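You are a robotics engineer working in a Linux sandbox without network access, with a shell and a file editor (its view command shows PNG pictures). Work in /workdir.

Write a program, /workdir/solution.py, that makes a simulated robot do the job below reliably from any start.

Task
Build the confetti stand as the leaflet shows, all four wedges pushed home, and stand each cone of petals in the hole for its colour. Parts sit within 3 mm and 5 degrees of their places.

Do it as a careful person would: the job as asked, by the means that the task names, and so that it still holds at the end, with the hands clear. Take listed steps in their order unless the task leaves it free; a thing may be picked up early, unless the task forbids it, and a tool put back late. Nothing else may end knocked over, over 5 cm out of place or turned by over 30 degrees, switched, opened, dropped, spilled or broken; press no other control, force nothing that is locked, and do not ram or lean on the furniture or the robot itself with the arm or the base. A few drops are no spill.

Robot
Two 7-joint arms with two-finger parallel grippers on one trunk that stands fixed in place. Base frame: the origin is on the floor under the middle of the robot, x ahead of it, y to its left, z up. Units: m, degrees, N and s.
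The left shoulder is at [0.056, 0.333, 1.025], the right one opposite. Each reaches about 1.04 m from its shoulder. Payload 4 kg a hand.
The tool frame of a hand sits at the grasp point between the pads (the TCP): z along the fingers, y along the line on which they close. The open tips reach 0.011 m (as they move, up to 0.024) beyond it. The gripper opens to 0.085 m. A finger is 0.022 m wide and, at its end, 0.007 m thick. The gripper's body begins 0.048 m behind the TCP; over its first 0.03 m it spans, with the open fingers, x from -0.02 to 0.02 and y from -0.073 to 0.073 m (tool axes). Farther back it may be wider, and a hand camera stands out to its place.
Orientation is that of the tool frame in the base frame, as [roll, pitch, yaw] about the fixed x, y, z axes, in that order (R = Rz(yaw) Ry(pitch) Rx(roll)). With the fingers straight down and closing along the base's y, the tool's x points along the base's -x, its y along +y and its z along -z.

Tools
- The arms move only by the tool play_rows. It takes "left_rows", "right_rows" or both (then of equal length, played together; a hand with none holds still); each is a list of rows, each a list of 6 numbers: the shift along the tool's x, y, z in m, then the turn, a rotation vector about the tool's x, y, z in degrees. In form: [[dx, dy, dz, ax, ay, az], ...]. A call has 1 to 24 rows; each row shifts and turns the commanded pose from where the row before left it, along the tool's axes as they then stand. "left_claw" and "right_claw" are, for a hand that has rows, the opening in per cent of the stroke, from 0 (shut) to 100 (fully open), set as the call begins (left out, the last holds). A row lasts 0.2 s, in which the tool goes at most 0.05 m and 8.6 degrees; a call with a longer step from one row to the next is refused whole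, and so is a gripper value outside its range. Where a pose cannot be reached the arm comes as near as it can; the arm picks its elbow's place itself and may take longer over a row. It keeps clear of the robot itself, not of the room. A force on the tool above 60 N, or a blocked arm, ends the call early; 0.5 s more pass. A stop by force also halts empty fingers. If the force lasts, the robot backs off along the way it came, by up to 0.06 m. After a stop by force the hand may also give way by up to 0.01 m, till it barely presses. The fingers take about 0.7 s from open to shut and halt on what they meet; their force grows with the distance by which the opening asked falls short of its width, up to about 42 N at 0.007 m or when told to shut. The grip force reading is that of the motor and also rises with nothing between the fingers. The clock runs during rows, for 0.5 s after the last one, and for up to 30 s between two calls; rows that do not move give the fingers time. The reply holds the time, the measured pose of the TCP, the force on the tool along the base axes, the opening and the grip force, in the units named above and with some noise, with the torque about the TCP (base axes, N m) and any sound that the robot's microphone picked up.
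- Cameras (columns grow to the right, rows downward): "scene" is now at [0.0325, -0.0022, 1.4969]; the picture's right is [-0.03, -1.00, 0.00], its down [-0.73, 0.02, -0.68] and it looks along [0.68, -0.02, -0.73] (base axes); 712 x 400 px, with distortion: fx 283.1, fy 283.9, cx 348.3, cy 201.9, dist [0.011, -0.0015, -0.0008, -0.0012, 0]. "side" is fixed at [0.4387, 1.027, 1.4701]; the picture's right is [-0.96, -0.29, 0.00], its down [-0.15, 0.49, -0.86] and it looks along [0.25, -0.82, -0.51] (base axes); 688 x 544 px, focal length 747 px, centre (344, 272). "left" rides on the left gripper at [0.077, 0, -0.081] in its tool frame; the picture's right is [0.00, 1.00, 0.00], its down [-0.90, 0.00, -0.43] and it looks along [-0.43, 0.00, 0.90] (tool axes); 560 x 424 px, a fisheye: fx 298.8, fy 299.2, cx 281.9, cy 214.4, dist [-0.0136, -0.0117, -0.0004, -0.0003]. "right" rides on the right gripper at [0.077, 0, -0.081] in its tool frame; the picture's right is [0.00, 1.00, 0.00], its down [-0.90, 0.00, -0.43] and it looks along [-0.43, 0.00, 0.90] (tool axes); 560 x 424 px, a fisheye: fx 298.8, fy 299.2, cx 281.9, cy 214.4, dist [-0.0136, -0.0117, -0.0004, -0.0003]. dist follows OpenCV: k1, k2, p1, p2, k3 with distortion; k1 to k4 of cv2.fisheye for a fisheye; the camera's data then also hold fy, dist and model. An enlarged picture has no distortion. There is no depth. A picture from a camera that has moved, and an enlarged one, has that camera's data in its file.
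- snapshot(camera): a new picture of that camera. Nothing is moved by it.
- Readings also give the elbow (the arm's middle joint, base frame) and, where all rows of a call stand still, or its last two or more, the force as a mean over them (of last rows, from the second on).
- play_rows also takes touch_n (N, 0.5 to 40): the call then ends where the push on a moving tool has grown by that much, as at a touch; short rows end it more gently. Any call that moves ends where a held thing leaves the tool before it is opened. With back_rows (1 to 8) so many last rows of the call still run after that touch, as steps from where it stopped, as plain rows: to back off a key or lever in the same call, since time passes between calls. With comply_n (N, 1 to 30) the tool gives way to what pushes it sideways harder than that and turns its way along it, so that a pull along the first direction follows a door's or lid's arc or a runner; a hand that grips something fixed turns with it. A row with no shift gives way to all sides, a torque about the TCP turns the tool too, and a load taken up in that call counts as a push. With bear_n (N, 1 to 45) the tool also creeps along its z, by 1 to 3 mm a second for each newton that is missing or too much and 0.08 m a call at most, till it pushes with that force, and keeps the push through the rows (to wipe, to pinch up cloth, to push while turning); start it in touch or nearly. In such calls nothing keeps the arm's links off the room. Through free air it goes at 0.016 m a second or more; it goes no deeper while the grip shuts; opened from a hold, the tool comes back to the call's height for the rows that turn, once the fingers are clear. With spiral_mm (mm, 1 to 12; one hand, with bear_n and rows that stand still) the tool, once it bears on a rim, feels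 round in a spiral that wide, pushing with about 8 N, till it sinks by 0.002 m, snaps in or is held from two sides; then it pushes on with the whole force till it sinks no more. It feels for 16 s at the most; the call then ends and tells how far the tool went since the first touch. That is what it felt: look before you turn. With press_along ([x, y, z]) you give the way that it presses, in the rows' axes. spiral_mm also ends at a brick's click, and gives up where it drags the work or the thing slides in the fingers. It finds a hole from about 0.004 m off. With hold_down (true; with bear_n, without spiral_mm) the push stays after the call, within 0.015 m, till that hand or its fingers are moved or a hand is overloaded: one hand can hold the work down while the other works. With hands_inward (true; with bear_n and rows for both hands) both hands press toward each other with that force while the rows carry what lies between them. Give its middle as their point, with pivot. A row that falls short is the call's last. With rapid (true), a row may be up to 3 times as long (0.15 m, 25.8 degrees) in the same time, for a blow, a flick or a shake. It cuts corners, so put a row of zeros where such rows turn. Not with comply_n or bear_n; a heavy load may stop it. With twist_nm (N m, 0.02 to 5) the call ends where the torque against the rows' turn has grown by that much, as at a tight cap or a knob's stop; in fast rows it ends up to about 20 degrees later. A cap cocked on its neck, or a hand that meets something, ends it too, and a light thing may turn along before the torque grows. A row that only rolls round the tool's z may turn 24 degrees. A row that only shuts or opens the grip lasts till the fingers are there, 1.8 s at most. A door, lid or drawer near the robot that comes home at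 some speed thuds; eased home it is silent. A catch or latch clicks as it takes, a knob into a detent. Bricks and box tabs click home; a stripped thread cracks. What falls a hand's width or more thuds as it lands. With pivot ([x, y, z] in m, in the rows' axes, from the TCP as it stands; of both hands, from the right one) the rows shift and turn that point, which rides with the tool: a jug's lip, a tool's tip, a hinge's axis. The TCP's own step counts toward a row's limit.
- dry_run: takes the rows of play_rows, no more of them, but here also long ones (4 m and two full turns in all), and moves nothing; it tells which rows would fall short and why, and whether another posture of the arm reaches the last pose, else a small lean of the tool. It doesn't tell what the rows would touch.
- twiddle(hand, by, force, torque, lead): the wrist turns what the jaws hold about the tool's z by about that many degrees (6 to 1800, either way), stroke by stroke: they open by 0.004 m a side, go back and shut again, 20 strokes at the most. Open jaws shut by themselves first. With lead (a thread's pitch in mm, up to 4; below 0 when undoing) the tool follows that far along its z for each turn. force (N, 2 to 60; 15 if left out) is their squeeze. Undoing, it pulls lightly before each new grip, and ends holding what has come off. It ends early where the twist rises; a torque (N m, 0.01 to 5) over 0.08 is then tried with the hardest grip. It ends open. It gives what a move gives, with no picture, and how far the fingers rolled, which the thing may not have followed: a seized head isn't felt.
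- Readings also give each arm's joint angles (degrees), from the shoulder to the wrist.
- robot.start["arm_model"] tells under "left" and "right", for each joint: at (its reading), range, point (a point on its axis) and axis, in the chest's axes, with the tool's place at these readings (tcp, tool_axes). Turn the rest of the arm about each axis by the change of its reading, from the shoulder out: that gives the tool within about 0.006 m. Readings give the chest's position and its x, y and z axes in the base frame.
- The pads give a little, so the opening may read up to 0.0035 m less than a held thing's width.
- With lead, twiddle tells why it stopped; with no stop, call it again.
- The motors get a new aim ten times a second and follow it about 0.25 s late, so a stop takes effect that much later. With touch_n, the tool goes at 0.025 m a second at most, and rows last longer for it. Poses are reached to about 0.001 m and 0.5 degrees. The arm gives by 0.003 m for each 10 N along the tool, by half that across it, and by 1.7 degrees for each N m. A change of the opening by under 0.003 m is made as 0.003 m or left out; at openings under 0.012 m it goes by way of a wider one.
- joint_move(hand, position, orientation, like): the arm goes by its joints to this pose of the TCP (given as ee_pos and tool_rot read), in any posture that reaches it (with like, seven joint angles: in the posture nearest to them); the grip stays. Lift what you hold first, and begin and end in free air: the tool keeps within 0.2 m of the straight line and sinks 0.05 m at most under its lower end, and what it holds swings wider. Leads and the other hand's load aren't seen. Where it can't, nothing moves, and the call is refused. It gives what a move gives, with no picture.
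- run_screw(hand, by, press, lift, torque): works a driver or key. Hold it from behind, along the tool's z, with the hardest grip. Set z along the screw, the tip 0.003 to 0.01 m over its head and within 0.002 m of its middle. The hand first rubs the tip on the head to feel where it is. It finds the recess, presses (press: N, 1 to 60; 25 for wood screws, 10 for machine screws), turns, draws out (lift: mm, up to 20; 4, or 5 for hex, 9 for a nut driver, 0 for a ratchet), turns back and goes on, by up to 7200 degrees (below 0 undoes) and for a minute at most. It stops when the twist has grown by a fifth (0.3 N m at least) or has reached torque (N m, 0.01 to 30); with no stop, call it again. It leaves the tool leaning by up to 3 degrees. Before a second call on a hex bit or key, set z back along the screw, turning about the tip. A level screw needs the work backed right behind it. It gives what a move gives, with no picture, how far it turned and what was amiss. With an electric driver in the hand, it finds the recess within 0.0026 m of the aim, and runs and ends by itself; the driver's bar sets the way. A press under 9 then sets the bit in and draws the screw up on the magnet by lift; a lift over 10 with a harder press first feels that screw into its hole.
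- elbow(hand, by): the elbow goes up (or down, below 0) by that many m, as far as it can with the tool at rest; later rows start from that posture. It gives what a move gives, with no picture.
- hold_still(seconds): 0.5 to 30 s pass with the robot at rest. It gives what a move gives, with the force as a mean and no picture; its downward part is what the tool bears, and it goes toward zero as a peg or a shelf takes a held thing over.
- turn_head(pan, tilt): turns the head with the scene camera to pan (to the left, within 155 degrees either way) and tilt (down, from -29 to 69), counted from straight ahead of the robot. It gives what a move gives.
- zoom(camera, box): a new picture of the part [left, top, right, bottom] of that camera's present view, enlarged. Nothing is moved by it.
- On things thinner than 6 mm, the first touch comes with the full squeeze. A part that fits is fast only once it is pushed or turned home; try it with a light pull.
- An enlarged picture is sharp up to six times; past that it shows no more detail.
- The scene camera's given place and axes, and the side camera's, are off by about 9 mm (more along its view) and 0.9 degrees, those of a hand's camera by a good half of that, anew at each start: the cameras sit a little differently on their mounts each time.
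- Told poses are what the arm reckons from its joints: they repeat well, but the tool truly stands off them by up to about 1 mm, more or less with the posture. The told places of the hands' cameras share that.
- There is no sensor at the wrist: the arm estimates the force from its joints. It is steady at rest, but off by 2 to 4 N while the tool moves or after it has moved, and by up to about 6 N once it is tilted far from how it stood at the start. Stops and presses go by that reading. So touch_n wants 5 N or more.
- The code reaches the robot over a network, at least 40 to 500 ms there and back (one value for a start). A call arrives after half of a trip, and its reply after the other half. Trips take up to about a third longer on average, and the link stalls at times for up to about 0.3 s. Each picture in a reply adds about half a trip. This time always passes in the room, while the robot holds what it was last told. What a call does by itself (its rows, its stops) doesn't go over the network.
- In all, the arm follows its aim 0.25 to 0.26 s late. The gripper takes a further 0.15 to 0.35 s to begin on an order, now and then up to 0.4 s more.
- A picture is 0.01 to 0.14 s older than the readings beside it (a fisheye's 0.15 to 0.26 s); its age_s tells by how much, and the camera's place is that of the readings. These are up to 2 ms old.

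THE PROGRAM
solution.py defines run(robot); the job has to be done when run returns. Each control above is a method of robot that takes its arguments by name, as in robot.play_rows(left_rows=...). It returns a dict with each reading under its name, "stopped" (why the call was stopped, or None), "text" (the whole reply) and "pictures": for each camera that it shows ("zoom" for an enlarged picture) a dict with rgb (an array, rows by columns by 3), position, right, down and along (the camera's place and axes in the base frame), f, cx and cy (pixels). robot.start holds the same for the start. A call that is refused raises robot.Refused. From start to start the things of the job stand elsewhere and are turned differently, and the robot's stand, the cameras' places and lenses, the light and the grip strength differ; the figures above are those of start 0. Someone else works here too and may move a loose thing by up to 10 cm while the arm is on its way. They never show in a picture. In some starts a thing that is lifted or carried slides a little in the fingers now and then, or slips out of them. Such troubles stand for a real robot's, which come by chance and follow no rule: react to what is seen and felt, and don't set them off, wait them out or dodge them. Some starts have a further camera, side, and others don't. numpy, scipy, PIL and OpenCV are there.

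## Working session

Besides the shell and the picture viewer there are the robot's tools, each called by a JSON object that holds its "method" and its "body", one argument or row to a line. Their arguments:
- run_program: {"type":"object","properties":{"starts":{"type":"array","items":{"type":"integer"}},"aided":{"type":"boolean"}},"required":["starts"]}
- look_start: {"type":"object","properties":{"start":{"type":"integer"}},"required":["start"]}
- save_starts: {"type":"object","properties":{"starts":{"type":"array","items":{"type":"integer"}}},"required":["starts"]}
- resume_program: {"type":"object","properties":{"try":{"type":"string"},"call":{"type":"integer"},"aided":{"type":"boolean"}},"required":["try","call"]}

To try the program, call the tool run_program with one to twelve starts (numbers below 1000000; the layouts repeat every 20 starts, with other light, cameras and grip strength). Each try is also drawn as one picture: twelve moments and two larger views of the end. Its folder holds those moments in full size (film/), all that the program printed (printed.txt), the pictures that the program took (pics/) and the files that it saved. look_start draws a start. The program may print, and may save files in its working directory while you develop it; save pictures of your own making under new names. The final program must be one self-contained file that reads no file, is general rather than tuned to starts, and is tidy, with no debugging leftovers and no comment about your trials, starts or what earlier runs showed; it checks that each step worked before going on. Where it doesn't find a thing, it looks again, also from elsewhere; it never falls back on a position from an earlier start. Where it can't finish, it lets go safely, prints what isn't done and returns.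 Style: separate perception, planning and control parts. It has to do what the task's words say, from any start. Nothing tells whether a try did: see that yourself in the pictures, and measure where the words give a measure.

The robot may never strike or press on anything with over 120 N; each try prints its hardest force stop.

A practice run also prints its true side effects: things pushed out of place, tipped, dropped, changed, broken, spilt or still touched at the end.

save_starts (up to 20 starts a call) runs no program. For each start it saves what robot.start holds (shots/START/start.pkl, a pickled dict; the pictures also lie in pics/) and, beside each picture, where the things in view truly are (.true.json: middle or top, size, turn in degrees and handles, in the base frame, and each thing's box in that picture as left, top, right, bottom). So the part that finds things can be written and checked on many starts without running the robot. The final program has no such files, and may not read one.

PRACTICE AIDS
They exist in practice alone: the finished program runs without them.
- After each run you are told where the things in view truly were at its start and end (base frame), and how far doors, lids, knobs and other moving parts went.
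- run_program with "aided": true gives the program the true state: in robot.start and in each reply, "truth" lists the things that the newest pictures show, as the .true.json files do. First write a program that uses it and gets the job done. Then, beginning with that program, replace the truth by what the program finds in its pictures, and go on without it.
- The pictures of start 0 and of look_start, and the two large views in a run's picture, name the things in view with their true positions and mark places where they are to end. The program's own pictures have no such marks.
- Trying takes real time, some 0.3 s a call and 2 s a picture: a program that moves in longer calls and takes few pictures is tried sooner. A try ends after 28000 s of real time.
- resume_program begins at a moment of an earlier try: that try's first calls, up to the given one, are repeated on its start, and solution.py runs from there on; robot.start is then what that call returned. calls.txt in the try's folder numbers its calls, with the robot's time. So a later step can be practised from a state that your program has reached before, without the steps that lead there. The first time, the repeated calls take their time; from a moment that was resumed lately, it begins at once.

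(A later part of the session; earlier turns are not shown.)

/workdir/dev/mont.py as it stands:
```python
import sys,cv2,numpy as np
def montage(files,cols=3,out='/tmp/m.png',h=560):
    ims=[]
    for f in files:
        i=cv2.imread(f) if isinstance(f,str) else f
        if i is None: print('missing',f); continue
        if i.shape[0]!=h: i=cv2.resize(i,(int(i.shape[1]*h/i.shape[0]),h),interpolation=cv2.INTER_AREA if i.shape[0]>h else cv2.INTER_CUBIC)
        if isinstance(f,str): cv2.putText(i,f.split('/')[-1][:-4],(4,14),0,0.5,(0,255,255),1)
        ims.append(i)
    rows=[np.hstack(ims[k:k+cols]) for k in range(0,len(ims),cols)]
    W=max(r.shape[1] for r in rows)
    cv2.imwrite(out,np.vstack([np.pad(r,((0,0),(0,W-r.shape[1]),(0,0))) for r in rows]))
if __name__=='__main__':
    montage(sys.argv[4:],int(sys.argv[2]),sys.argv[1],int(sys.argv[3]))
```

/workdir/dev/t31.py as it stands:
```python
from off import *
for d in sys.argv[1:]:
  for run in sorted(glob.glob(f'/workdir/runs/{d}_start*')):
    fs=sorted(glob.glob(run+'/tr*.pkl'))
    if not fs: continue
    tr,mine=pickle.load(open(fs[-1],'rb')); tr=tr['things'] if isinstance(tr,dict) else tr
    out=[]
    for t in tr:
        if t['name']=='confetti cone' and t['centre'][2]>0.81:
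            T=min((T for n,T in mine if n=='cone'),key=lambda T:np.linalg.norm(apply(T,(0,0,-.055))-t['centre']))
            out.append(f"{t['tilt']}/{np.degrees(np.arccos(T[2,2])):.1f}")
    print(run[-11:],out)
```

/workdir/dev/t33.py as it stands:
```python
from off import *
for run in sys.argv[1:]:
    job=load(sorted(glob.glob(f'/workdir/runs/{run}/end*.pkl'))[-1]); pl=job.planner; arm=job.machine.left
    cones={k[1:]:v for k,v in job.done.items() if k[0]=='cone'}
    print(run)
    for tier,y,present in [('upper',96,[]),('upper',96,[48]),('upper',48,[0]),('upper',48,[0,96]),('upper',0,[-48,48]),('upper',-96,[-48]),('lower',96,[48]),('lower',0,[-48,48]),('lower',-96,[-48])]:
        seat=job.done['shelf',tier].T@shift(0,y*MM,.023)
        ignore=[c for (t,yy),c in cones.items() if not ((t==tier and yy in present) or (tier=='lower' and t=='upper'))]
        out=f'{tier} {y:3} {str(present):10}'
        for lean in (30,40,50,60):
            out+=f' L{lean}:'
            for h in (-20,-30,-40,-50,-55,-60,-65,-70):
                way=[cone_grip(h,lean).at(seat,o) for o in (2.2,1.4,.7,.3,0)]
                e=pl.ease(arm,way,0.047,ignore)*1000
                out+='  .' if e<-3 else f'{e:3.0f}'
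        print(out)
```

```bash
cd /workdir/dev; cat p1_solids.py; sed -n 1,90p p2b_finding.py; cat off.py; ls /workdir/runs | tail -30
```

```text
# ======================================================================================
# Models of the things
# ======================================================================================

class Plate:
    """A flat outline with holes (mm), drawn out between two levels along the third axis (by names, or as rows)."""

    def __init__(self, outline, levels, axes="xyz", holes=()):
        self.loops = [self._wound(outline, 1)] + [self._wound(hole, -1) for hole in holes]
        self.levels = np.array(levels) * MM
        self.frame = np.eye(3)[["xyz".index(axis) for axis in axes]] if isinstance(axes, str) else axes
        self.starts = np.vstack(self.loops)
        self.runs = np.vstack([np.roll(loop, -1, 0) - loop for loop in self.loops])
        self.corners = np.vstack([np.c_[self.loops[0], np.full(len(self.loops[0]), level)]
                                  for level in self.levels]) @ self.frame

    @staticmethod
    def _wound(points, sense):
        loop = np.array(points, float) * MM
        area = np.sum(loop[:, 0] * np.roll(loop[:, 1], -1) - loop[:, 1] * np.roll(loop[:, 0], -1))
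        return loop if area * sense > 0 else loop[::-1]

    def edges(self):
        """Yields each edge as its two ends and the normals of its two faces."""
        for loop in self.loops:
            ahead = np.roll(loop, -1, 0)
            runs = unit(ahead - loop)
            walls = np.c_[runs[:, 1], -runs[:, 0], np.zeros(len(loop))]
            for i in range(len(loop)):
                for level, cap in zip(self.levels, (-1.0, 1.0)):
                    yield np.array([[*loop[i], level], [*ahead[i], level], walls[i], [0, 0, cap]]) @ self.frame
                if walls[i] @ walls[i - 1] < 0.9:
                    yield np.array([[*loop[i], self.levels[0]], [*loop[i], self.levels[1]],
                                    walls[i], walls[i - 1]]) @ self.frame

    def hides(self, points, eye):
        """Whether the plate lies between each point and the eye."""
        points, eye = points @ self.frame.T, self.frame @ eye
        rays = eye - points
        depth = np.where(np.abs(rays[:, 2:]) < 1e-9, 1e-9, rays[:, 2:])
        cuts = np.clip(np.sort((self.levels - points[:, 2:]) / depth, axis=1), 0, 1)
        near = points[:, :2] + cuts[:, :1] * rays[:, :2]
        far = points[:, :2] + cuts[:, 1:] * rays[:, :2]
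        close = (cuts[:, 1] > cuts[:, 0]) & np.all(np.maximum(near, far) >= self.starts.min(0), 1) \
            & np.all(np.minimum(near, far) <= self.starts.max(0), 1)
        offset = self.starts - near[close, None]
        run = (far - near)[close, None] + 1e-9
        det = run[..., 0] * self.runs[:, 1] - run[..., 1] * self.runs[:, 0] + 1e-30
        on_ray = (offset[..., 0] * self.runs[:, 1] - offset[..., 1] * self.runs[:, 0]) / det
        on_edge = (offset[..., 0] * run[..., 1] - offset[..., 1] * run[..., 0]) / det
        crossed = (on_edge >= 0) & (on_edge < 1) & (on_ray > 0)
        hidden = np.zeros(len(points), bool)
        hidden[close] = (crossed & (on_ray < 1)).any(1) | (crossed.sum(1) % 2 == 1)
        return hidden


class Hull:
    """The convex body around some points (mm)."""

    def __init__(self, points):
        self.corners = np.array(points, float) * MM
        self.hull = ConvexHull(self.corners)
        self.planes = np.unique(self.hull.equations.round(9), axis=0)

    def edges(self):
        normals = self.hull.equations[:, :3]
        for i, neighbours in enumerate(self.hull.neighbors):
            for k, j in enumerate(neighbours):
                if j > i and normals[i] @ normals[j] < 0.999:
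                    yield np.vstack([self.corners[np.delete(self.hull.simplices[i], k)], normals[i], normals[j]])

    def hides(self, points, eye):
        outside = points @ self.planes[:, :3].T + self.planes[:, 3]
        rate = (eye - points) @ self.planes[:, :3].T + 1e-15
        cut = -outside / rate
        enters = np.where(rate < 0, cut, 0).max(1)
        leaves = np.where(rate > 0, cut, 1).min(1)
        return np.maximum(enters, 0) < np.minimum(leaves, 1)


class Shape:
    """A rigid body: solids with points along their edges to see it by, and blocks to keep clear of.

    A block is (x range, y range, z range, radius of its upright edges) in mm; left out, each solid gives one.
    """

    def __init__(self, solids, blocks=None, spacing=1.5, keep=None):
        self.solids = solids
        every = np.vstack([solid.corners for solid in solids])
        self.corners = np.array(list(itertools.product(*zip(every.min(0), every.max(0)))))
        self.middle = self.corners.mean(0)
        self.radius = np.linalg.norm(self.corners[0] - self.middle)
        samples = []
        for start, end, face_a, face_b in itertools.chain(*(solid.edges() for solid in solids)):
            count = max(1, round(np.linalg.norm(end - start) / (spacing * MM)))
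            samples += [[start + (end - start) * (i + 0.5) / count, unit(end - start), face_a, face_b]
                        for i in range(count)]
        samples = np.array(samples)
        if keep is not None:
            samples = samples[keep(*samples[:, 0].T / MM)]
        # Any leading share of the points is spread over the whole body, with more weight on the rarer directions.
        ways = np.argmax(np.abs(samples[:, 1]), 1)
        samples = samples[np.argsort(np.arange(len(samples)) * 0.618034 % 1 * np.sqrt(np.bincount(ways)[ways]))]
        self.points, self.tangents, self.face_a, self.face_b = samples.transpose(1, 0, 2)
        self.spacing = spacing * MM
        blocks = blocks or [(*zip(solid.corners.min(0) / MM, solid.corners.max(0) / MM), 0) for solid in solids]
        spans = np.array([block[:3] for block in blocks], float) * MM
        self.block_middles, self.block_halves = spans.mean(2), (spans[..., 1] - spans[..., 0]) / 2
        self.block_rounding = np.array([block[3] for block in blocks]) * MM

    def hides(self, T, points, eye):
        """Whether the body, standing at T, lies between each point and the eye."""
        local = inverse(T)
        points, eye = apply(local, points), apply(local, eye)
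        rays = unit(points - eye)
        near = np.linalg.norm(np.cross(rays, self.middle - eye), axis=1) < self.radius
        hidden = np.zeros(len(points), bool)
        if near.any():
            hidden[near] = np.any([solid.hides(points[near], eye) for solid in self.solids], axis=0)
        return hidden

    def resting(self, up):
        """The body's pose when it lies with that axis up, on the plane z = 0 and with its middle over the origin."""
        turn = tipping(unit(np.array(up, float)))
        lowest = min((solid.corners @ turn[2]).min() for solid in self.solids)
        return pose(turn, (*-(turn @ self.middle)[:2], -lowest))

    def skin(self):
        """Points spread over the body, for keeping it clear of others while it is carried."""
        return self.points[:max(40, int(len(self.points) * self.spacing / 0.012))]


class Thing:
    """A body somewhere in the room."""

    def __init__(self, name, shape, T):
        self.name, self.shape, self.T = name, shape, T
        self.paint = PAINT_OF.get(name)
        self.origin = None                           # where a hand last took it from
        self.lost_at = None                          # while it is lost: the spot to look around

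    @property
    def middle(self):
        return apply(self.T, self.shape.middle)

    @property
    def corners(self):
        return apply(self.T, self.shape.corners)

    @property
    def up(self):
        """Which of its own axes points up."""
        k = np.argmax(np.abs(self.T[2, :3]))
        return tuple(int(np.sign(self.T[2, k]) * (i == k)) for i in range(3))

    @property
    def laid(self):
        """Its pose if it sank level onto the table."""
        turn = tipping(self.T[:3, :3] @ self.up) @ self.T[:3, :3]
        lowest = (self.shape.corners @ turn[2]).min()
        return pose(turn, (*(self.middle - turn @ self.shape.middle)[:2], TABLE - lowest))

    @property
    def lost(self):
        return self.lost_at is not None


def misplacement(thing, seat):
    """How far the thing's furthest corner is from where it would be at that pose, along each axis of the pose."""
    return np.abs(apply(inverse(seat) @ thing.T, thing.shape.corners) - thing.shape.corners).max(0)


def distances(points, thing):
    """How far each point is from the blocks of a thing (below 0 inside); for far points, a bound from below."""
    shape = thing.shape
    local = apply(inverse(thing.T), points)
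    found = np.linalg.norm(local - shape.middle, axis=1) - shape.radius
    near = found < 0.11
    beyond = np.abs(local[near, None] - shape.block_middles) - shape.block_halves
    sideways = beyond[..., :2] + shape.block_rounding[:, None]
    sideways = np.linalg.norm(np.maximum(sideways, 0), axis=2) + np.minimum(sideways.max(2), 0) - shape.block_rounding
    both = np.stack([sideways, beyond[..., 2]], 2)
    found[near] = (np.linalg.norm(np.maximum(both, 0), axis=2) + np.minimum(both.max(2), 0)).min(1)
    return found


def box(x, y, z):
    return Hull(list(itertools.product(x, y, z)))


def rectangle(u, v, half_u, half_v):
    return [(u - half_u, v - half_v), (u + half_u, v - half_v), (u + half_u, v + half_v), (u - half_u, v + half_v)]


def circle(u, v, radius, count=32):
    angles = np.arange(count) * 2 * np.pi / count
    return list(zip(u + radius * np.cos(angles), v + radius * np.sin(angles)))


def bevelled(u, half, start, end, bevel, at_start):
    """A notch (bevelled where it starts) or a tab (bevelled where it ends) on an edge that runs along u."""
    way = np.sign(end - start)
    if at_start:
        flank = [(half + bevel[0], start), (half, start + way * bevel[1]), (half, end)]
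    else:
        flank = [(half, start), (half, end - way * bevel[1]), (half - bevel[0], end)]
    return [(u - du, v) for du, v in flank] + [(u + du, v) for du, v in flank[::-1]]


# The kit, in mm. The stand's frame sits on top of the base: x to the back, y along the shelves.
TABLE = 0.74
SPAN = 135                                           # from the middle to each side
TIERS = {"lower": (-34, 86), "upper": (31, 126)}     # a tab's x and the shoulder under it
SHELF_THICKNESS, TAB_HEIGHT = 9, 29
TENON_X, TENON_DEPTH = 2, 14                         # the tenon under a side
RAIL_NOTCH, SIGN_NOTCH = (-78, 20), (78, 169.4)      # x and floor of the notches in a side
NOTCH_DEPTH, BOARD_NOTCH_DEPTH = 16, 10
HOLES = [96, 48, 0, -48, -96]                        # along a shelf, from left to right as the robot sees it
CONE_PROUD = {"tray": 24.5, "shelf": 23}             # a cone's rim over the board that holds it
TRAY_HEIGHT = 92
TRAY_SPOTS = [(72 * i - 108, 72 * j) for i in range(3) for j in (1, 0, -1)] + [(108, 0)]


def make_side():
    (low_x, low_z), (up_x, up_z) = TIERS["lower"], TIERS["upper"]
    outline = [(-90, 0), (-90, 36), *bevelled(RAIL_NOTCH[0], 3, 36, RAIL_NOTCH[1], (2, 3), True), (-66, 36),
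               (-66, low_z), *bevelled(low_x, 12, low_z, low_z + TAB_HEIGHT, (3, 3), False), (-0.8, low_z),
               (-0.8, up_z), *bevelled(up_x, 12, up_z, up_z + TAB_HEIGHT, (3, 3), False), (66.2, up_z),
               (66.2, 185), *bevelled(SIGN_NOTCH[0], 3, 185, SIGN_NOTCH[1], (2, 3), True), (90, 185),
               (90, 0), *bevelled(TENON_X, 40, 0, -TENON_DEPTH, (2, 2), False)[::-1]]
    holes = [rectangle(x, z + 13.7, 4.5, 5) for x, z in TIERS.values()]
    steps = [((-90, 90), 36), ((-66, 90), low_z), ((-1, 90), up_z), ((66, 90), 185),
             *(((x - 12, x + 12), z + TAB_HEIGHT) for x, z in TIERS.values())]
    return Shape([Plate(outline, (-4.5, 4.5), "xzy", holes)], [(x, (-4.5, 4.5), (0, top), 0) for x, top in steps])


def make_board(height):
    notches = [point for y in (-SPAN, SPAN) for point in bevelled(y, 5, 0, BOARD_NOTCH_DEPTH, (2, 3), True)]
    return Shape([Plate([(-155, 0), *notches, (155, 0), (155, height), (-155, height)], (-2.5, 2.5), "yzx")])


BASE = Shape([Plate(rectangle(0, 0, 95, 170), (-22, 0), holes=[rectangle(0, y, 41, 5.4) for y in (-SPAN, SPAN)])])
SIDE = make_side()
RAIL, SIGN = make_board(30), make_board(52)
SHELF = Shape([Plate(rectangle(0, 0, 28, 170), (-SHELF_THICKNESS, 0),
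                     holes=[circle(0, y, 16.5) for y in HOLES] + [rectangle(0, y, 12.7, 5.2) for y in (-SPAN, SPAN)])])
WEDGE = Shape([box((-7.7, 7.7), (-11.8, 0), (0, 14.6)),
               Hull([(x * sign, y, z) for x, y, *levels in ((4, 0, 0, 8.4), (4, 14, 0, 8), (2.6, 18.1, 1.2, 6.4))
                     for sign in (-1, 1) for z in levels])], spacing=0.5)
CONE = Shape([Hull([(*point, 0) for point in circle(0, 0, 20.8)] + [(*point, -110) for point in circle(0, 0, 1.5)])],
             [((-r, r), (-r, r), z, r) for r, z in ((21, (-12, 0)), (19, (-40, -12)), (14, (-110, -40)))],
             spacing=1.4, keep=lambda x, y, z: z > -105)
RACK = Shape([box((-95, 95), (-50, 50), (0, 20))])
HOLDER = Shape([box((-40, 40), (-165, 165), (0, 14))])
CARRIER = Shape([box((-65, 65), (-150, 150), (0, 6)), *(box((-65, 65), (y - 6, y + 6), (6, 14)) for y in (-120, 120))])
TRAY = Shape([Plate(rectangle(0, 0, 138, 100.5), (86, TRAY_HEIGHT)), box((-138, -132), (-100.5, 100.5), (0, 86)),
              box((132, 138), (-100.5, 100.5), (0, 86)), box((-138, 138), (-100.5, 100.5), (0, 5))],
             [((-138, 138), (-100.5, 100.5), (0, TRAY_HEIGHT), 0)])

# The leaflet leans back on its foot. Its last panel shows the stand from above, here with the panel's middle and scale.
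SHEET_AXES = np.array([[0, -1, 0], [0, 0, 1], [-1, 0, 0]]) @ rot_y(30).T
PLAN_MIDDLE, PLAN_SCALE = np.array([100.6, 45.2]), 0.361
LEAFLET = Shape([Plate(rectangle(0, 150, 210, 150), (-0.2, 0), SHEET_AXES,
                       [rectangle(*PLAN_MIDDLE, 170 * PLAN_SCALE, 95 * PLAN_SCALE),
                        *(rectangle(u, v, 49.8, 43) for u in (-151, -50.3, 50.3, 151) for v in (138.5, 226))])],
                [((25 * k, 165), (-210, 210), (-7, 44 * (k + 1)), 0) for k in range(6)], spacing=4)

# How the kit is laid out: each carrier, its height over the table, its usual heading, and the parts on it.
KIT = {
    "carrier": (CARRIER, 0, 0, [("shelf", SHELF, shift(x * MM, 0, 0.023)) for x in (-43, 43)]),
    "base": (BASE, 0.022, 0, []),
    "rack": (RACK, 0, 0, [("side", SIDE, shift(-TENON_X * MM, y * MM, 0.020)) for y in (30, -30)]),
    "holder": (HOLDER, 0, -90, [("rail", RAIL, shift(-0.025, 0, 0.006)), ("sign", SIGN, shift(0.025, 0, 0.006))]),
    "tray": (TRAY, 0, 0, [("cone", CONE, shift(x * MM, y * MM, (TRAY_HEIGHT + CONE_PROUD["tray"]) * MM))
                          for x, y in TRAY_SPOTS]),
    "leaflet": (LEAFLET, 0.007, 0, []),
}

# Each paint's hue (the logarithms of red and of blue over green), and how far from it a picture may be.
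HUES = {"white": ((0.06, -0.1), 0.17), "wood": ((0.2, -0.39), 0.22), "green": ((-0.32, -0.32), 0.27),
        "brown": ((0.36, -0.3), 0.27), "pink": ((0.48, 0.05), 0.27), "red": ((1.1, 0.15), 0.5)}
PAINT_OF = {"side": "wood", "rail": "white", "shelf": "white", "sign": "green", "wedge": "brown"}

# The axes that may point up when a part has fallen: it lies, or leans on something.
UPRIGHT = (0, 0, 1)
RESTS = {
    "side": [(0, -1, 0), (0, 1, 0), UPRIGHT, *((0, way, up) for up in (0.3, 0.8, 2.5) for way in (1, -1))],
    "rail": [(1, 0, 0), (1, 0, 0.5), (1, 0, -0.5), (0.6, 0, 1)],
    "sign": [(1, 0, 0), (1, 0, 0.5), (1, 0, -0.5), (0.6, 0, 1)],
    "shelf": [UPRIGHT, (0.4, 0, 1)],
    "wedge": [UPRIGHT, (1, 0, 0), (-1, 0, 0), (0, 1, 0), (0, 0, -1)],
    "cone": [(1, 0, 0.175)],
}

# The turns in its own frame that leave a part as it is.
HALF_TURN = pose(rot_z(180))
SHELF_FLIP = pose(rot_y(180), (0, 0, -SHELF_THICKNESS * MM))
SYMMETRIES = {
    "side": [np.eye(4)],
    "rail": [np.eye(4), HALF_TURN],
    "sign": [np.eye(4)],
    "shelf": [np.eye(4), HALF_TURN, SHELF_FLIP, SHELF_FLIP @ HALF_TURN],
    "cone": [pose(rot_z(angle)) for angle in range(0, 360, 15)],
}


def fingertip(gap):
    """How far the fingers reach beyond the TCP at that opening."""
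    return np.sqrt(0.0575 ** 2 - (gap / 2 - 0.0057) ** 2) - 0.0335


def hand_spheres(gap):
    """The gripper at that opening as spheres (x, y, z, radius) in the tool frame."""
    half, tip = gap / MM / 2, fingertip(gap) / MM
    knuckle = np.array([half + 7.5, tip - 44])
    swing = np.arctan2(knuckle[1] + 77.5, knuckle[0] - 13.2) - np.arctan2(44, 37) - 0.12
    crank = np.array([30.6 + 31.7 * np.cos(swing), -83.5 + 31.7 * np.sin(swing)])
    heel = knuckle + (18, -6.5)
    links = [((half + 3.5, tip - 3.5), (half + 3.5, tip - 34), 3.5, (-7.5, 0, 7.5)),
             ((half + 8, tip - 13), (half + 8, tip - 36), 4, (-5, 5)),
             ((half + 10, tip - 40), heel, 7, (-7, 7)),
             (knuckle, (13.2, -77.5), 6.5, (-13, 0, 13)),
             (heel, crank, 7, (-7, 7)),
             (crank, (30.6, -83.5), 8, (-7, 7))]
    spheres = [(x, side * y, z, radius) for start, end, radius, across in links for x in across for side in (-1, 1)
               for y, z in np.linspace(start, end, 1 + round(np.hypot(*np.subtract(end, start)) / (1.3 * radius)))]
    spheres += [(0, y, -68, 20) for y in (-20, 0, 20)] + [(0, 0, z, 44) for z in range(-108, -310, -25)]
    spheres += [(-44, y, z, 18) for y in (-6, 6) for z in (-90, -106)] + [(52, 0, -105, 12)]
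    spheres += [(82, y, -97, 22) for y in (-8, 8)] + [(55, y, -149, 25) for y in (-25, 0, 25)]
    return np.array(spheres) * MM


# ======================================================================================
# Perception: finding the things
# ======================================================================================

ON_TABLE = (20, 20, 0, 0, 0, 8)                      # spreads for Freedom
ANYHOW = (20, 20, 20, 15, 15, 15)
ARM_ERROR = (0.6, 0.6, 0.6, 0.07, 0.07, 0.07)
TABLE_AREA = np.array(list(itertools.product((0.47, 1.0), (-0.6, 0.6), (TABLE, TABLE + 0.12))))
TABLE_SPOTS = [(x, y) for x in (0.64, 0.94) for y in (-0.45, -0.15, 0.15, 0.45)]


def move_all(things, move):
    for thing in things:
        thing.T = move @ thing.T


def overall(support):
    """The share of all edge points in sight that lie on an edge."""
    return sum(share * count for share, count in support.values()) / (sum(count for _, count in support.values()) + 20)


def sliding(things, spread):
    """The freedom of things that stand together to move about the middle of the first, in level axes."""
    frame = Thing("frame", None, shift(*things[0].middle))
    return Freedom([frame, *things], spread, frame)


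def locate(views, things, spots, span, turn, tolerance, scenery=(), spread=ON_TABLE):
    """Moves things that stand together to where the views show them, if the first is within span of one of the spots.

    Returns the share of their edges that the views bear out there.
    """
    frames, middle, found = [thing.T for thing in things], things[0].middle, []

    def put(move):
        for thing, T in zip(things, frames):
            thing.T = move @ T

    for spot in spots:
        to_spot = shift(*(np.asarray(spot)[:2] - middle[:2]))
        put(to_spot)
        moves = search(views, things, shift(*things[0].middle), span, turn, tolerance, scenery)
        found += [(score, move @ to_spot) for score, move in moves]
    tried = []
    for _, move in sorted(found, key=lambda entry: -entry[0]):
        gaps = [apart(move @ frames[0], other @ frames[0]) for _, other in tried]
        if len(tried) < 4 and all(distance > 2.5 * tolerance or angle > 25 for distance, angle in gaps):
            put(move)
            centre, size = shift(*things[0].middle), things[0].shape.radius
            move_all(things, search(views, things, centre, 2.1 * tolerance, np.degrees(1.6 * tolerance / size),
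                                    0.3 * tolerance, scenery)[0][1])
            support = adjust(views, things, [sliding(things, spread)], scenery,
                             np.array([0.6, 0.4, 0.25, 0.15]) * tolerance / MM)
            tried.append((overall(support), things[0].T @ inverse(frames[0])))
    share, move = max(tried, key=lambda entry: entry[0])
    put(move)
    return share


def station_view(view, landmark, scenery):
    """Moves a view to where it shows the landmark best, nearer or farther too. Returns the freedom that moved it."""
    tried = []
    for nearer in (0, 0.025, -0.025, 0.05, -0.05):
        view.T, station = view.told, Freedom([view], (15, 15, 25, 1.2, 1.2, 1.2))
        station.move(shift(*nearer * apply(inverse(view.T), landmark[0].middle)))
        for span, turn, tolerance in ((0.048, 3, 0.006), (0.008, 1.5, 0.002)):
            move = search([view], landmark, shift(*landmark[0].T[:3, 3]), span, turn, tolerance, scenery)[0][1]
            station.move(inverse(view.T) @ inverse(move) @ view.T)
        tried.append((overall(adjust([view], landmark, [station], scenery, (7, 5, 3.5, 2.5, 1.5))), view.T, station))
    _, view.T, station = max(tried, key=lambda entry: entry[0])
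    return station


def calibrate(views, groups, scenery):
    """Finds how each camera sits on its mount from views of the same groups of things, which it places as well.

    The first group serves as the landmark. Returns the mounts and the share of edges of the group that fits worst.
    """
    things = [thing for group in groups for thing in group]
    stations = [station_view(view, groups[0], scenery) for view in views]
    for group in groups[1:]:
        locate(views, group, [group[0].middle], 0.04, 3, 0.006, scenery=[t for t in scenery if t not in group])
    adjust(views, things, [*stations, *(Freedom(group, (5, 5, 0, 0, 0, 1), group[0]) for group in groups[1:])],
           scenery, (5, 3.5, 2.5, 1.5))
    for view, station in zip(views, stations):
        station.expect(np.array(ARM_ERROR) / (20 if view.camera == "scene" else 1))
    mounts = {view.camera: np.eye(4) for view in views}
    for _ in range(2):
"""offline: load the program's parts and saved views"""
import pickle,glob,json,sys,time,os,copy
for _f in sorted(glob.glob('/workdir/dev/p[0-9]*_*.py')): exec(compile(open(_f).read(),_f,'exec'))
from mont import montage
np.set_printoptions(suppress=True,precision=3,linewidth=170)
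def mkview(d):
    v=View.__new__(View); v.__dict__.update(d); v.cache={}; return v
def survey(f):
    o=pickle.load(open(f,'rb'))
    return {k:(mkview(v) if k not in('scene','truth') else v) for k,v in o.items()}
def draw(v,things,scale=1,scenery=(),limit=1500):
    im=cv2.resize(v.rgb[:,:,::-1],None,fx=scale,fy=scale,interpolation=cv2.INTER_CUBIC)
    for t in things:
        for u in visible_edges(v,t,[*things,*scenery],limit)[1]:
            cv2.circle(im,tuple(np.round(((u+0.5)*scale-0.5)*16).astype(int).tolist()),8,(0,255,0),-1,cv2.LINE_AA,4)
    return im
_mk=mkview
def mkview(d):
    v=_mk(d)
    if not hasattr(v,'told'): v.told=v.T.copy()
    v.explained=np.zeros(v.rgb.shape[:2],np.uint8)
    return v
def group(name):
    shape,h,yaw,parts=KIT[name]; T=flat(0,0,TABLE+h,yaw)
    return [Thing(name,shape,T)]+[Thing(n,s,T@p) for n,s,p in parts]
def six(T): return np.r_[T[:3,3]*1000,np.degrees(rotvec(T[:3,:3]))].round(2)
def calibrated(s,run='009'):
    o=survey(f'/workdir/runs/{run}_start{s}/survey.pkl'); m,Ts=pickle.load(open(f'/tmp/c{s}.pkl','rb')); G={}
    for k,v in o.items():
        if isinstance(v,View): v.T=v.told@m[v.camera]
    for n in KIT:
        G[n]=group(n)
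        if n in Ts: move_all(G[n],Ts[n]@inverse(G[n][0].T))
    return o,G
def ortho(v,T,lo,hi,res,axes='xy',val=0):
    a,b=['xyz'.index(k) for k in axes]; c=3-a-b
    U,W=np.meshgrid(np.arange(lo[0],hi[0],res if hi[0]>lo[0] else -res),np.arange(hi[1],lo[1],-res))
    P=np.zeros(U.shape+(3,)); P[...,a]=U;P[...,b]=W;P[...,c]=val
    uv=v.project(apply(T,P*MM)).astype(np.float32)
    return cv2.remap(v.rgb,uv,None,cv2.INTER_CUBIC)[:,:,::-1].copy()
def grid(im,lo,hi,res,step,lab=2):
    o=im.copy()
    for u in np.arange(np.ceil(lo[0]/step)*step,hi[0],step): x=int(round((u-lo[0])/res)); cv2.line(o,(x,0),(x,im.shape[0]),(255,255,0),1)
    for w in np.arange(np.ceil(lo[1]/step)*step,hi[1],step): y=int(round((hi[1]-w)/res)); cv2.line(o,(0,y),(im.shape[1],y),(255,255,0),1)
    o=cv2.addWeighted(o,0.25,im,0.75,0)
    for u in np.arange(np.ceil(lo[0]/step/lab)*step*lab,hi[0],step*lab): cv2.putText(o,'%g'%u,(int((u-lo[0])/res)-8,12),0,0.4,(0,0,255),1)
    for w in np.arange(np.ceil(lo[1]/step/lab)*step*lab,hi[1],step*lab): cv2.putText(o,'%g'%w,(2,int((hi[1]-w)/res)+4),0,0.4,(0,0,255),1)
    return o
Thing.origin=Thing.lost_at=None
def load(f):
    class U(pickle.Unpickler):
        def persistent_load(s,k):
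            if k.startswith('grip:'):
                _,n,i=k.split(':'); h=HANDLING[n]; L=[u[1] for u in h.uses]+h.spares; return L[min(int(i),len(L)-1)]
            return None if k=='robot' else KeyError if k=='refused' else globals()[k.replace('class:','')]
    return U(open(f if f.startswith('/') else '/workdir/runs/'+f,'rb')).load()
def put(arm,T,q=None):
    arm.told=arm.aim=T; arm.q=arm.chain.posture(T) if q is None else q; arm.set_offset(np.eye(4))
def deg(q): return np.degrees(q).round().astype(int)
View.explained=0
030_start40
030_start41
030_start42
030_start43
030_start44
030_start45
030_start46
030_start48
031_start14
031_start2
031_start42
031_start44
031_start7
031_start9
032_start47
032_start49
032_start50
032_start51
032_start52
032_start53
032_start54
032_start55
032_start56
032_start57
032_start58
032_start59
033_start10
033_start50
033_start53
033_start59
```

```bash
cd /workdir/dev; python3 t31.py 027 028 029 031 033 2>&1 | tail -40; cat x_seat.py; python3 t33.py 033_start59
```

```text
031_start14 []
/031_start2 []
031_start42 []
031_start44 []
/031_start7 []
/031_start9 []
033_start10 ['1/1.0', '2/0.5', '2/0.8', '0/1.3', '1/0.2']
033_start50 ['1/1.9', '2/0.7', '1/0.6', '1/1.7', '1/0.5']
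033_start53 ['6/0.6', '6/0.8']
033_start59 ['0/1.9', '1/1.0', '1/0.7', '2/2.9', '5/2.7']
def EXPERIMENT(job):
    machine, arm, hands, bench = job.machine, job.machine.left, job.hands, job.bench
    rnd = np.random.default_rng(1)
    for t in bench.named('cone'): t.lost_at = None
    shelf = job.done['shelf', 'lower']
    y = HOLES[::-1][1]
    seat = lambda: shelf.T @ shift(0, y * MM, CONE_PROUD["shelf"] * MM)
    part = min(bench.named('cone'), key=lambda c: apart(c.T, seat())[0])
    for l in (40, 30, 50, 60): print('  ease', l, [round(1000 * job.planner.ease(arm, [cone_grip(h, l).at(seat(), out) for out in (2.2, 1.4, 0.7, 0.3, 0)], 0.047, [part]), 1) for h in (-40, -30, -50, -20, -60, -10, 0)])
    print('  was', _six(inverse(seat()) @ arm.T), [(h, l) for l in (40, 30, 50, 60) for h in (-40, -30, -50, -20, -60) if apart(cone_grip(h, l).at(seat()), arm.T)[1] < 5])
    h, l = min(((h, l) for l in (40, 30, 50, 60) for h in (-40, -30, -50, -20, -60)), key=lambda a: apart(cone_grip(*a).at(seat()), arm.T)[1])
    grip = cone_grip(h, l, 48)
    fails = 0
    for trial, (h, e) in enumerate([(h, e) for e in ((1.5, 0), (0, 0), (-1.5, 0), (0, 1.5), (2.5, 0), (0, -1.5), (1, 1)) for h in (2.5, 6, 10, 15)]):
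        off = np.array([*e, 0]) * MM
        try:
            hands.take(arm, part, grip.turned(inverse(part.T) @ pose(seat()[:3, :3], part.T[:3, 3])), 0.016)
            region = np.vstack([part.corners, around(seat()[:3, 3], 0.04)])
            machine.go(arm, shift(z=0.016) @ seat() @ inverse(arm.grip), 0.008, rest=2)
            hands.check_load(arm, bench.views(["scene", "left"], region), [shelf])
            machine.go(arm, shift(*off) @ shift(z=h * MM) @ seat() @ inverse(arm.grip), 0.005, rest=1)
            before = _six(inverse(seat()) @ part.T)
            hands.release(arm, 0.047)
            try: job.settle(part, seat(), ["scene", "left"])
            except Mishap: part.lost_at = None
            after = _six(inverse(seat()) @ part.T)
            print(f'trial h={h} e={e} before {before[:5]} after {after[:5]} tilt {np.hypot(after[3], after[4]):.1f}')
        except Mishap as m:
            print('trial', m); fails += 1
            if fails > 2: return
            machine.withdraw(arm); part.lost_at = None
033_start59
upper  96 []         L30: -1  1  4  2 -0 -2  .  . L40: -1  0  3  3 -1 -2  .  . L50: -2 -1  2  3  2 -3  .  . L60: -2 -1 -0 -0 -0 -0 -3  .
upper  96 [48]       L30:  .  .  .  1 -0 -2  .  . L40:  .  .  . -0 -1 -2  .  . L50:  .  .  . -0  2 -3  .  . L60:  .  . -2 -0 -0 -0 -3  .
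upper  48 [0]        L30:  .  . -3  1  .  .  .  . L40:  .  .  .  0  3  3 -1  . L50:  .  .  .  0  2  4  2 -2 L60:  .  . -3  0  3  4  2  .
upper  48 [0, 96]    L30:  .  . -3  1  .  .  .  . L40:  .  .  .  0  3  3 -1  . L50:  .  .  . -1  1  2  2 -2 L60:  .  .  . -2 -2 -2 -2  .
upper   0 [-48, 48]  L30:  .  .  .  .  .  .  .  . L40:  .  .  . -0  2  3 -1  . L50:  .  .  . -0  2  3  2 -2 L60:  .  .  . -2 -2 -2 -2 -2
upper -96 [-48]      L30:  .  .  .  .  .  .  .  . L40:  .  .  .  .  .  .  .  . L50:  .  . -2 -0  2  3  2  . L60:  .  .  . -2 -2 -2 -2 -2
lower  96 [48]       L30:  .  . -3  1  3  4  3  2 L40:  .  .  .  0  3  4  2  1 L50:  .  .  .  0  2  4  0  . L60:  .  . -2  0  0  0  1  .
lower   0 [-48, 48]  L30:  .  .  .  1  3  3  1 -1 L40:  .  .  .  0  2  4  1 -2 L50:  .  .  . -0  2  3  0  . L60:  .  .  . -2 -2 -2 -2  .
lower -96 [-48]      L30:  . -2 -0  3  4  .  .  . L40:  .  . -2  1  3  4  0 -2 L50:  .  . -2 -1  1  2  0  . L60:  .  .  .  . -3 -3 -3  .
```

```bash
cd /workdir/runs; grep -l "^trial" */log.txt; grep -h "^trial" */log.txt | head -70; cd ../dev; ./lg 033_start59 | tail -60 | cut -c1-220
```

```text
027_start33/log.txt
028_start33/log.txt
trial h=0.5 e=0 before [-0.6  0.   0.3  0.1 -0.3] after [-0.5 -0.1  0.2  0.7 -0.5] tilt 0.9
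trial the fingers met something on the way to the cone
trial the fingers met something on the way to the cone
trial the fingers met something on the way to the cone
trial h=0.5 e=1.5 before [-0.7  1.3 -0.1  0.   0. ] after [-0.4  0.8  0.3 -1.6 -0.4] tilt 1.6
trial h=2.5 e=1.5 before [-1.3  1.8  2.7 -0.1 -0.2] after [-0.7  0.6  0.3 -1.2 -1.1] tilt 1.6
trial the fingers met something on the way to the cone
trial the fingers met something on the way to the cone
trial the fingers met something on the way to the cone
trial the fingers met something on the way to the cone
trial the fingers met something on the way to the cone
trial the fingers met something on the way to the cone
trial the fingers met something on the way to the cone
trial the fingers met something on the way to the cone
trial the fingers met something on the way to the cone
trial the fingers met something on the way to the cone
trial h=0.5 e=2.5 before [1.2 1.  0.9 0.1 0.2] after [ 1.1  0.8 -0.3 -1.7  3.6] tilt 4.0
trial h=2.5 e=2.5 before [-2.5  1.4  2.4  0.   0. ] after [-0.8  0.8 -0.2 -1.6 -1.5] tilt 2.2
trial the fingers met something on the way to the cone
trial the fingers met something on the way to the cone
trial the fingers met something on the way to the cone
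trial the fingers met something on the way to the cone
trial the fingers met something on the way to the cone
trial the fingers met something on the way to the cone
trial h=2.5 e=(1.5, 0) before [ 1.5 -0.1  2.5  0.   0.2] after [ 0.6  0.1 -0.4  0.4  2.7] tilt 2.7
trial h=6 e=(1.5, 0) before [ 1.   0.1  5.1 -0.2  0.2] after [ 1.9 -0.   0.2  0.7  6. ] tilt 6.0
trial h=10 e=(1.5, 0) before [ 1.5 -0.3 10.2  0.  -0.3] after [ 0.2  0.4 -0.4 -0.5  1.6] tilt 1.7
trial h=15 e=(1.5, 0) before [ 0.5 -0.1 14.4 -0.   0.1] after [-0.   0.3 -0.3 -0.4  0.7] tilt 0.8
trial h=2.5 e=(0, 0) before [-0.2 -0.   2.5  0.1 -0.2] after [ 0.8  0.5 -0.  -0.8  3.2] tilt 3.3
trial h=6 e=(0, 0) before [ 0.3 -0.5  6.9  0.  -0.1] after [-0.5  0.5 -0.3 -0.7 -0.5] tilt 0.9
trial h=10 e=(0, 0) before [ 0.1  0.4 10.4 -0.2 -0.2] after [-0.5  0.2 -0.3 -0.1 -0.6] tilt 0.6
trial h=15 e=(0, 0) before [-0.3 -0.7 15.5  0.3 -0. ] after [-0.5  0.6 -0.2 -1.2 -0.3] tilt 1.2
trial h=2.5 e=(-1.5, 0) before [-1.5 -0.   2.5 -0.  -0.1] after [-0.5  0.2 -0.3  0.1 -0.5] tilt 0.5
trial h=6 e=(-1.5, 0) before [-1.5  0.6  6.2  0.   0.1] after [-0.8  0.3 -0.3 -0.3 -1.1] tilt 1.1
trial h=10 e=(-1.5, 0) before [-0.8 -0.  10.2  0.1 -0.2] after [-0.6  0.2 -0.3 -0.  -0.8] tilt 0.8
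trial h=15 e=(-1.5, 0) before [-1.5 -0.5 14.7  0.1  0.1] after [-0.2  0.5 -0.3 -0.8  0.3] tilt 0.9
trial h=2.5 e=(0, 1.5) before [0.2 1.7 2.4 0.  0. ] after [-0.7  0.5 -0.3 -0.9 -1.1] tilt 1.4
trial h=6 e=(0, 1.5) before [-0.7  1.5  6.1  0.1  0. ] after [-0.4  0.2 -0.3  0.1 -0.1] tilt 0.1
trial h=10 e=(0, 1.5) before [ 0.3  1.6 10.1 -0.3  0.1] after [-0.5  0.  -0.4  0.2 -0.7] tilt 0.7
trial h=15 e=(0, 1.5) before [-0.3  1.5 14.4  0.1  0.2] after [-0.2  0.2 -0.3 -0.   0.5] tilt 0.5
trial h=2.5 e=(2.5, 0) before [ 2.1 -0.   1.6 -0.2  0.1] after [ 0.9 -0.2 -0.2  1.1  3.4] tilt 3.6
trial h=6 e=(2.5, 0) before [ 2.  -0.2  6.1 -0.4  0.1] after [ 1.1 -0.1 -0.4  0.8  3.8] tilt 3.9
trial h=10 e=(2.5, 0) before [ 2.3 -0.7 10.  -0.1 -0.4] after [ 0.8  0.2 -0.3  0.1  3.1] tilt 3.1
trial h=15 e=(2.5, 0) before [ 2.7  0.  14.9 -0.3 -0.3] after [ 0.6  0.3 -0.3 -0.3  2.7] tilt 2.7
trial h=2.5 e=(0, -1.5) before [-0.  -1.1  2.7 -0.3  0. ] after [-0.  -0.3 -0.4  1.5  1. ] tilt 1.8
trial h=6 e=(0, -1.5) before [-0.4 -1.3  5.2 -0.2 -0.2] after [-0.3  0.1 -0.5  0.4  0.2] tilt 0.4
trial h=10 e=(0, -1.5) before [ 0.1 -1.3  9.5 -0.2 -0.1] after [-0.5  0.6 -0.4 -1.1 -0.3] tilt 1.1
trial h=15 e=(0, -1.5) before [-0.  -1.8 14.  -0.1  0.4] after [-0.6  0.9 -0.1 -1.8 -0.8] tilt 2.0
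trial h=2.5 e=(1, 1) before [ 0.4  0.5  1.5 -0.2  0.3] after [-0.2  0.2 -0.4  0.   0.5] tilt 0.5
trial h=6 e=(1, 1) before [ 1.1  1.2  6.2 -0.3  0.1] after [ 0.5  0.7 -0.4 -1.4  2.5] tilt 2.9
trial h=10 e=(1, 1) before [ 0.4  1.8  9.9 -0.2  0.4] after [ 0.3  0.9 -0.3 -1.9  1.9] tilt 2.7
trial h=15 e=(1, 1) before [ 1.  -0.  14.9 -0.1  0.2] after [ 0.   0.6 -0.3 -1.1  0.9] tilt 1.4
 #855 t=1340 l n=5 {'claw': 56.5} p=[747.9 23.8 936.] F=[-0.6 0.5 -1.2] gap=46.8/0.1 q=[-12 64 -67 68 50 41 10] 
 MEASURE #857 ['s', 'l'] base:0.81/211 side:0.94/219 side:0.82/142 rail:0.99/473 shelf:0.70/260 shelf:0.75/275 wedge:0.81/89[-0.3 -0.3 0.1 -0. 0. -0.] wedge:0.98/176
 #858 t=1344 l n=3 p=[747.7 23.6 915.5] F=[0.1 1.8 -1.2] gap=46.8/0.0 q=[-12 65 -67 69 53 39 8] 
 #859 t=1346 l n=9 {'touch_n': 10} p=[748.3 23.4 885.2] F=[-0.9 -0.4 -1.2] gap=46.8/0.0 q=[-12 67 -65 71 54 36 8] 
 #860 t=1347 l n=1 {'claw': 48.0} p=[748.3 23.3 885.5] F=[-0.6 -0.6 -1.2] gap=41.2/0.7 q=[-12 67 -65 71 54 36 8] 
 #861 t=1348 l n=1 p=[748.3 23.4 885.5] F=[-0.8 -0.8 -1.] gap=41.2/1.0 q=[-12 67 -65 71 54 36 8] 
 #862 t=1349 l n=1 p=[748.3 23.4 885.5] F=[-0.7 -0.7 -1.1] gap=41.2/0.4 q=[-12 67 -65 71 54 36 8] 
 #863 t=1350 l n=1 p=[748.3 23.4 885.5] F=[-0.8 -0.8 -0.9] gap=41.2/0.6 q=[-12 67 -65 71 54 36 8] 
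 #864 t=1352 l n=4 p=[748.1 23.8 901.9] F=[-0.8 0.8 -3.] gap=41.2/0.5 q=[-12 66 -66 70 53 37 8] 
 #865 t=1353 l n=5 p=[747.4 22.7 901.8] F=[-0.2 0.7 -2.7] gap=41.2/0.5 q=[-12 65 -64 72 54 36 7] 
 MEASURE #867 ['s', 'l'] cone:0.97/138[1.1 0.6 0.4 -1.2 1.1 0.1] shelf:0.73/323[0.5 0.3 -0.1 0. 0. -0.]
 #868 t=1356 l n=5 p=[747.5 22.7 893.7] F=[-0.5 0.5 -2.4] gap=41.2/1.0 q=[-11 64 -62 73 56 33 5] 
 #869 t=1357 l n=1 {'claw': 55.3} p=[747.5 22.6 893.7] F=[-0.6 0.5 -2.5] gap=47.2/0.1 q=[-11 64 -62 73 56 33 5] 
 #870 t=1359 l n=6 p=[745.2 21.4 943.9] F=[-1. 0.6 -3.4] gap=47.2/0.1 q=[-12 61 -66 71 54 39 6] 
 MEASURE #872 ['s', 'l'] base:0.83/207 side:0.87/219[-0.4 -0.2 0. 0. 0. 0.] side:0.80/140 rail:0.97/510 shelf:0.67/247 shelf:0.74/281 wedge:0.79/89 wedge:0.99/177
 LEAN 1.1
== cone 5 from the right on the lower shelf at call 872 t=1359 real=1589
 CONE_SLANTS left [(-60, 40), (-60, 50), (-60, 30), (-50, 60)] (0s)
 PICK cone ('left', array([-2.6, 4.5, 6.1, 132.4, -76.4, 48.2]), array([820.1, 324.6, 857. , 0. , -0. , 4.8])) (0s)
 #873 t=1366 l n=19 {'claw': 62.4} p=[818.3 328.5 911.8] F=[0.3 0.8 -1.3] gap=53.2/0.1 q=[-33 76 -80 46 44 64 50] 
 MEASURE #875 ['s', 'l'] tray:0.73/256[-0.6 0.1 0. 0. -0. -0.1] cone:0.89/210[-0.6 -0.3 0.1 -0.2 0. -0.1]
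 #876 t=1369 l n=3 p=[815. 327.8 893.8] F=[0.2 0.3 -1.7] gap=53.2/0.1 q=[-33 78 -79 48 44 62 50] 
 #877 t=1371 l n=9 {'touch_n': 10} p=[815.7 327.8 864.3] F=[-0.2 0.2 -1.9] gap=53.2/0.2 q=[-34 80 -78 49 44 59 50] 
 #878 t=1372 l n=1 {'claw': 48.0} p=[815.6 327.7 864.1] F=[-0.2 0. -1.3] gap=41.2/0.4 q=[-34 80 -78 49 44 59 50] 
 #879 t=1373 l n=1 p=[815.7 327.8 864.3] F=[-0.1 0.2 -1.5] gap=41.2/0.6 q=[-34 80 -78 49 44 59 50] 
 #880 t=1374 l n=1 p=[815.7 327.7 864.2] F=[0. 0.2 -1.5] gap=41.2/0.8 q=[-34 80 -78 49 44 59 50] 
 #881 t=1375 l n=1 p=[815.7 327.7 864.2] F=[0.1 0.3 -1.5] gap=41.2/0.4 q=[-34 80 -78 49 44 59 50] 
 #882 t=1379 l n=15 p=[815.7 327.7 964.] F=[-0.6 0.8 -2.2] gap=41.2/0.3 q=[-31 72 -80 41 42 69 49] 
 #883 t=1384 l n=19 p=[741.7 70.3 988.3] F=[-0.3 0.4 -2.1] gap=41.2/0.7 q=[-18 61 -73 68 48 48 14] 
 MEASURE #885 ['s', 'l'] cone:0.89/188[0.2 0.3 -1.1 -0.5 2.8 0.1] shelf:0.73/290
 #886 t=1386 l n=5 p=[742.5 70.6 977.6] F=[-0.9 0.5 -1.4] gap=41.2/0.6 q=[-19 60 -70 72 50 42 12] 
 #887 t=1390 l n=13 p=[742.4 70.9 903.1] F=[-0.9 0.6 -1.5] gap=41.2/0.1 q=[-18 64 -66 77 55 34 8] 
 MEASURE #889 ['s', 'l'] cone:0.93/140[0.6 0.4 1.2 -0. 1.4 0.1] shelf:0.79/261[0.4 0.1 -0. 0.1 0. -0.]
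 #890 t=1393 l n=5 p=[741.9 70.5 893.9] F=[-1. 0.2 -1.1] gap=41.2/0.3 q=[-18 64 -63 79 57 30 6] 
 #891 t=1394 l n=1 {'claw': 55.3} p=[741.9 70.5 893.9] F=[-1. 0.2 -0.9] gap=47.2/0.2 q=[-18 64 -63 79 57 30 6] 
 #892 t=1396 l n=6 p=[741.7 70.7 944.] F=[-0.1 1. -2.9] gap=47.2/0.0 q=[-19 60 -67 76 53 36 9] 
 MEASURE #894 ['s', 'l'] base:0.79/235 side:0.88/342[-0.4 -0.1 -0. 0.1 0. 0.] rail:0.92/496[-0.3 -0.2 -0. -0. 0. 0.] shelf:0.62/253[-0.4 -0. -0.2 -0.3 -0.1 0.] shelf:0.75/243[-0.5 0.1 0. -0.
 LEAN 3.4
 #895 t=1400 l n=5 {'claw': 56.5} p=[740.8 70.3 937.5] F=[0.3 1.1 -1.8] gap=47.2/0.0 q=[-18 63 -69 73 50 40 11] 
 MEASURE #897 ['s', 'l'] base:0.78/246 side:0.89/345 rail:0.99/478 shelf:0.67/252 shelf:0.74/249 wedge:0.97/323
 #898 t=1403 l n=3 p=[743.3 69.1 915.9] F=[-0.4 0.7 -2.2] gap=47.2/0.1 q=[-18 65 -68 73 52 39 11] 
 #899 t=1405 l n=9 {'touch_n': 10} p=[741.3 69. 887.8] F=[0.6 1.2 -2.5] gap=47.2/0.0 q=[-18 66 -66 75 53 36 10] 
 #900 t=1406 l n=1 {'claw': 48.0} p=[741.4 69.1 887.9] F=[0.7 1.1 -2.7] gap=41.2/0.1 q=[-18 66 -66 75 53 36 10] 
 #901 t=1407 l n=1 p=[741.4 69.1 887.9] F=[0.6 1.1 -2.6] gap=41.2/0.3 q=[-18 66 -66 75 53 36 10] 
 #902 t=1408 l n=1 p=[741.4 69.1 887.9] F=[0.6 1.3 -2.6] gap=41.2/0.8 q=[-18 66 -66 75 53 36 10] 
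 #903 t=1409 l n=1 p=[741.4 69.1 887.9] F=[0.6 1.3 -2.6] gap=41.2/0.3 q=[-18 66 -66 75 53 36 10] 
 #904 t=1411 l n=4 p=[742.1 70. 903.3] F=[-0.5 1.1 -3.1] gap=41.2/0.3 q=[-18 65 -67 74 52 37 11] 
 #905 t=1412 l n=5 p=[742.5 71.1 903.2] F=[-0.7 0.6 -2.] gap=41.2/0.0 q=[-18 67 -69 72 50 40 13] 
 MEASURE #907 ['s', 'l'] cone:0.83/145[1.4 0.1 1.8 0.5 -1.4 0.1] shelf:0.80/251
 #908 t=1415 l n=5 p=[741.7 70.7 893.4] F=[-1.1 1.4 -1.7] gap=41.2/0.1 q=[-18 68 -69 70 49 42 14] 
 #909 t=1416 l n=1 {'claw': 55.3} p=[741.8 70.8 893.6] F=[-0.8 1.7 -1.7] gap=47.2/0.1 q=[-18 68 -69 70 49 42 14] 
 #910 t=1418 l n=6 p=[743.9 71.7 944.3] F=[-0.4 1.5 -2.7] gap=47.2/0.1 q=[-18 66 -73 67 47 48 15] 
 MEASURE #912 ['s', 'l'] base:0.79/266 side:0.92/296[-0.5 0.1 -0. -0. 0. 0.] rail:0.99/496 shelf:0.69/265 shelf:0.76/235 wedge:1.00/14[0.3 -0.4 0.1 -0. -0. 0.1] wedge:0.93/326[0.5 -0.2 -0. -
 LEAN 2.6
 #913 t=1424 l n=13 p=[540.6 461.2 1069.6] F=[-0.8 0.5 -2.3] gap=47.2/0.0 q=[-61 29 -68 84 29 69 -8] 
 #914 t=1428 joint l n=0 p=[539.8 460.4 1070.2] F=[-1.1 0.8 -1.8] gap=47.2/0.0 q=[-16 16 2 86 -6 65 20] 
 MEASURE #915 ['s'] base:0.69/204[-0.4 -0. -0. 0. 0. -0.] side:0.88/203 side:0.88/177[-0.6 -0.1 -0. -0.1 0. 0.] rail:0.98/364 shelf:0.90/160 shelf:0.95/162 wedge:0.71/196[-0.8 0. -0.1 0.1 -0
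The stand is built and filled.
 STATE carrier[583.0, -30.0, 739.9, 0.0, -0.0, 0.6] shelf[821.1, -21.4, 897.4, -0.1, 0.2, 6.1] shelf[756.4, -28.6, 857.5, 0.1, -0.3, 6.2] base[791.1, -25.3, 762.6, -0.0, 0.0, 6.1] rack[745.5
== end t=1428 calls=915 real=1658 left: 0
```

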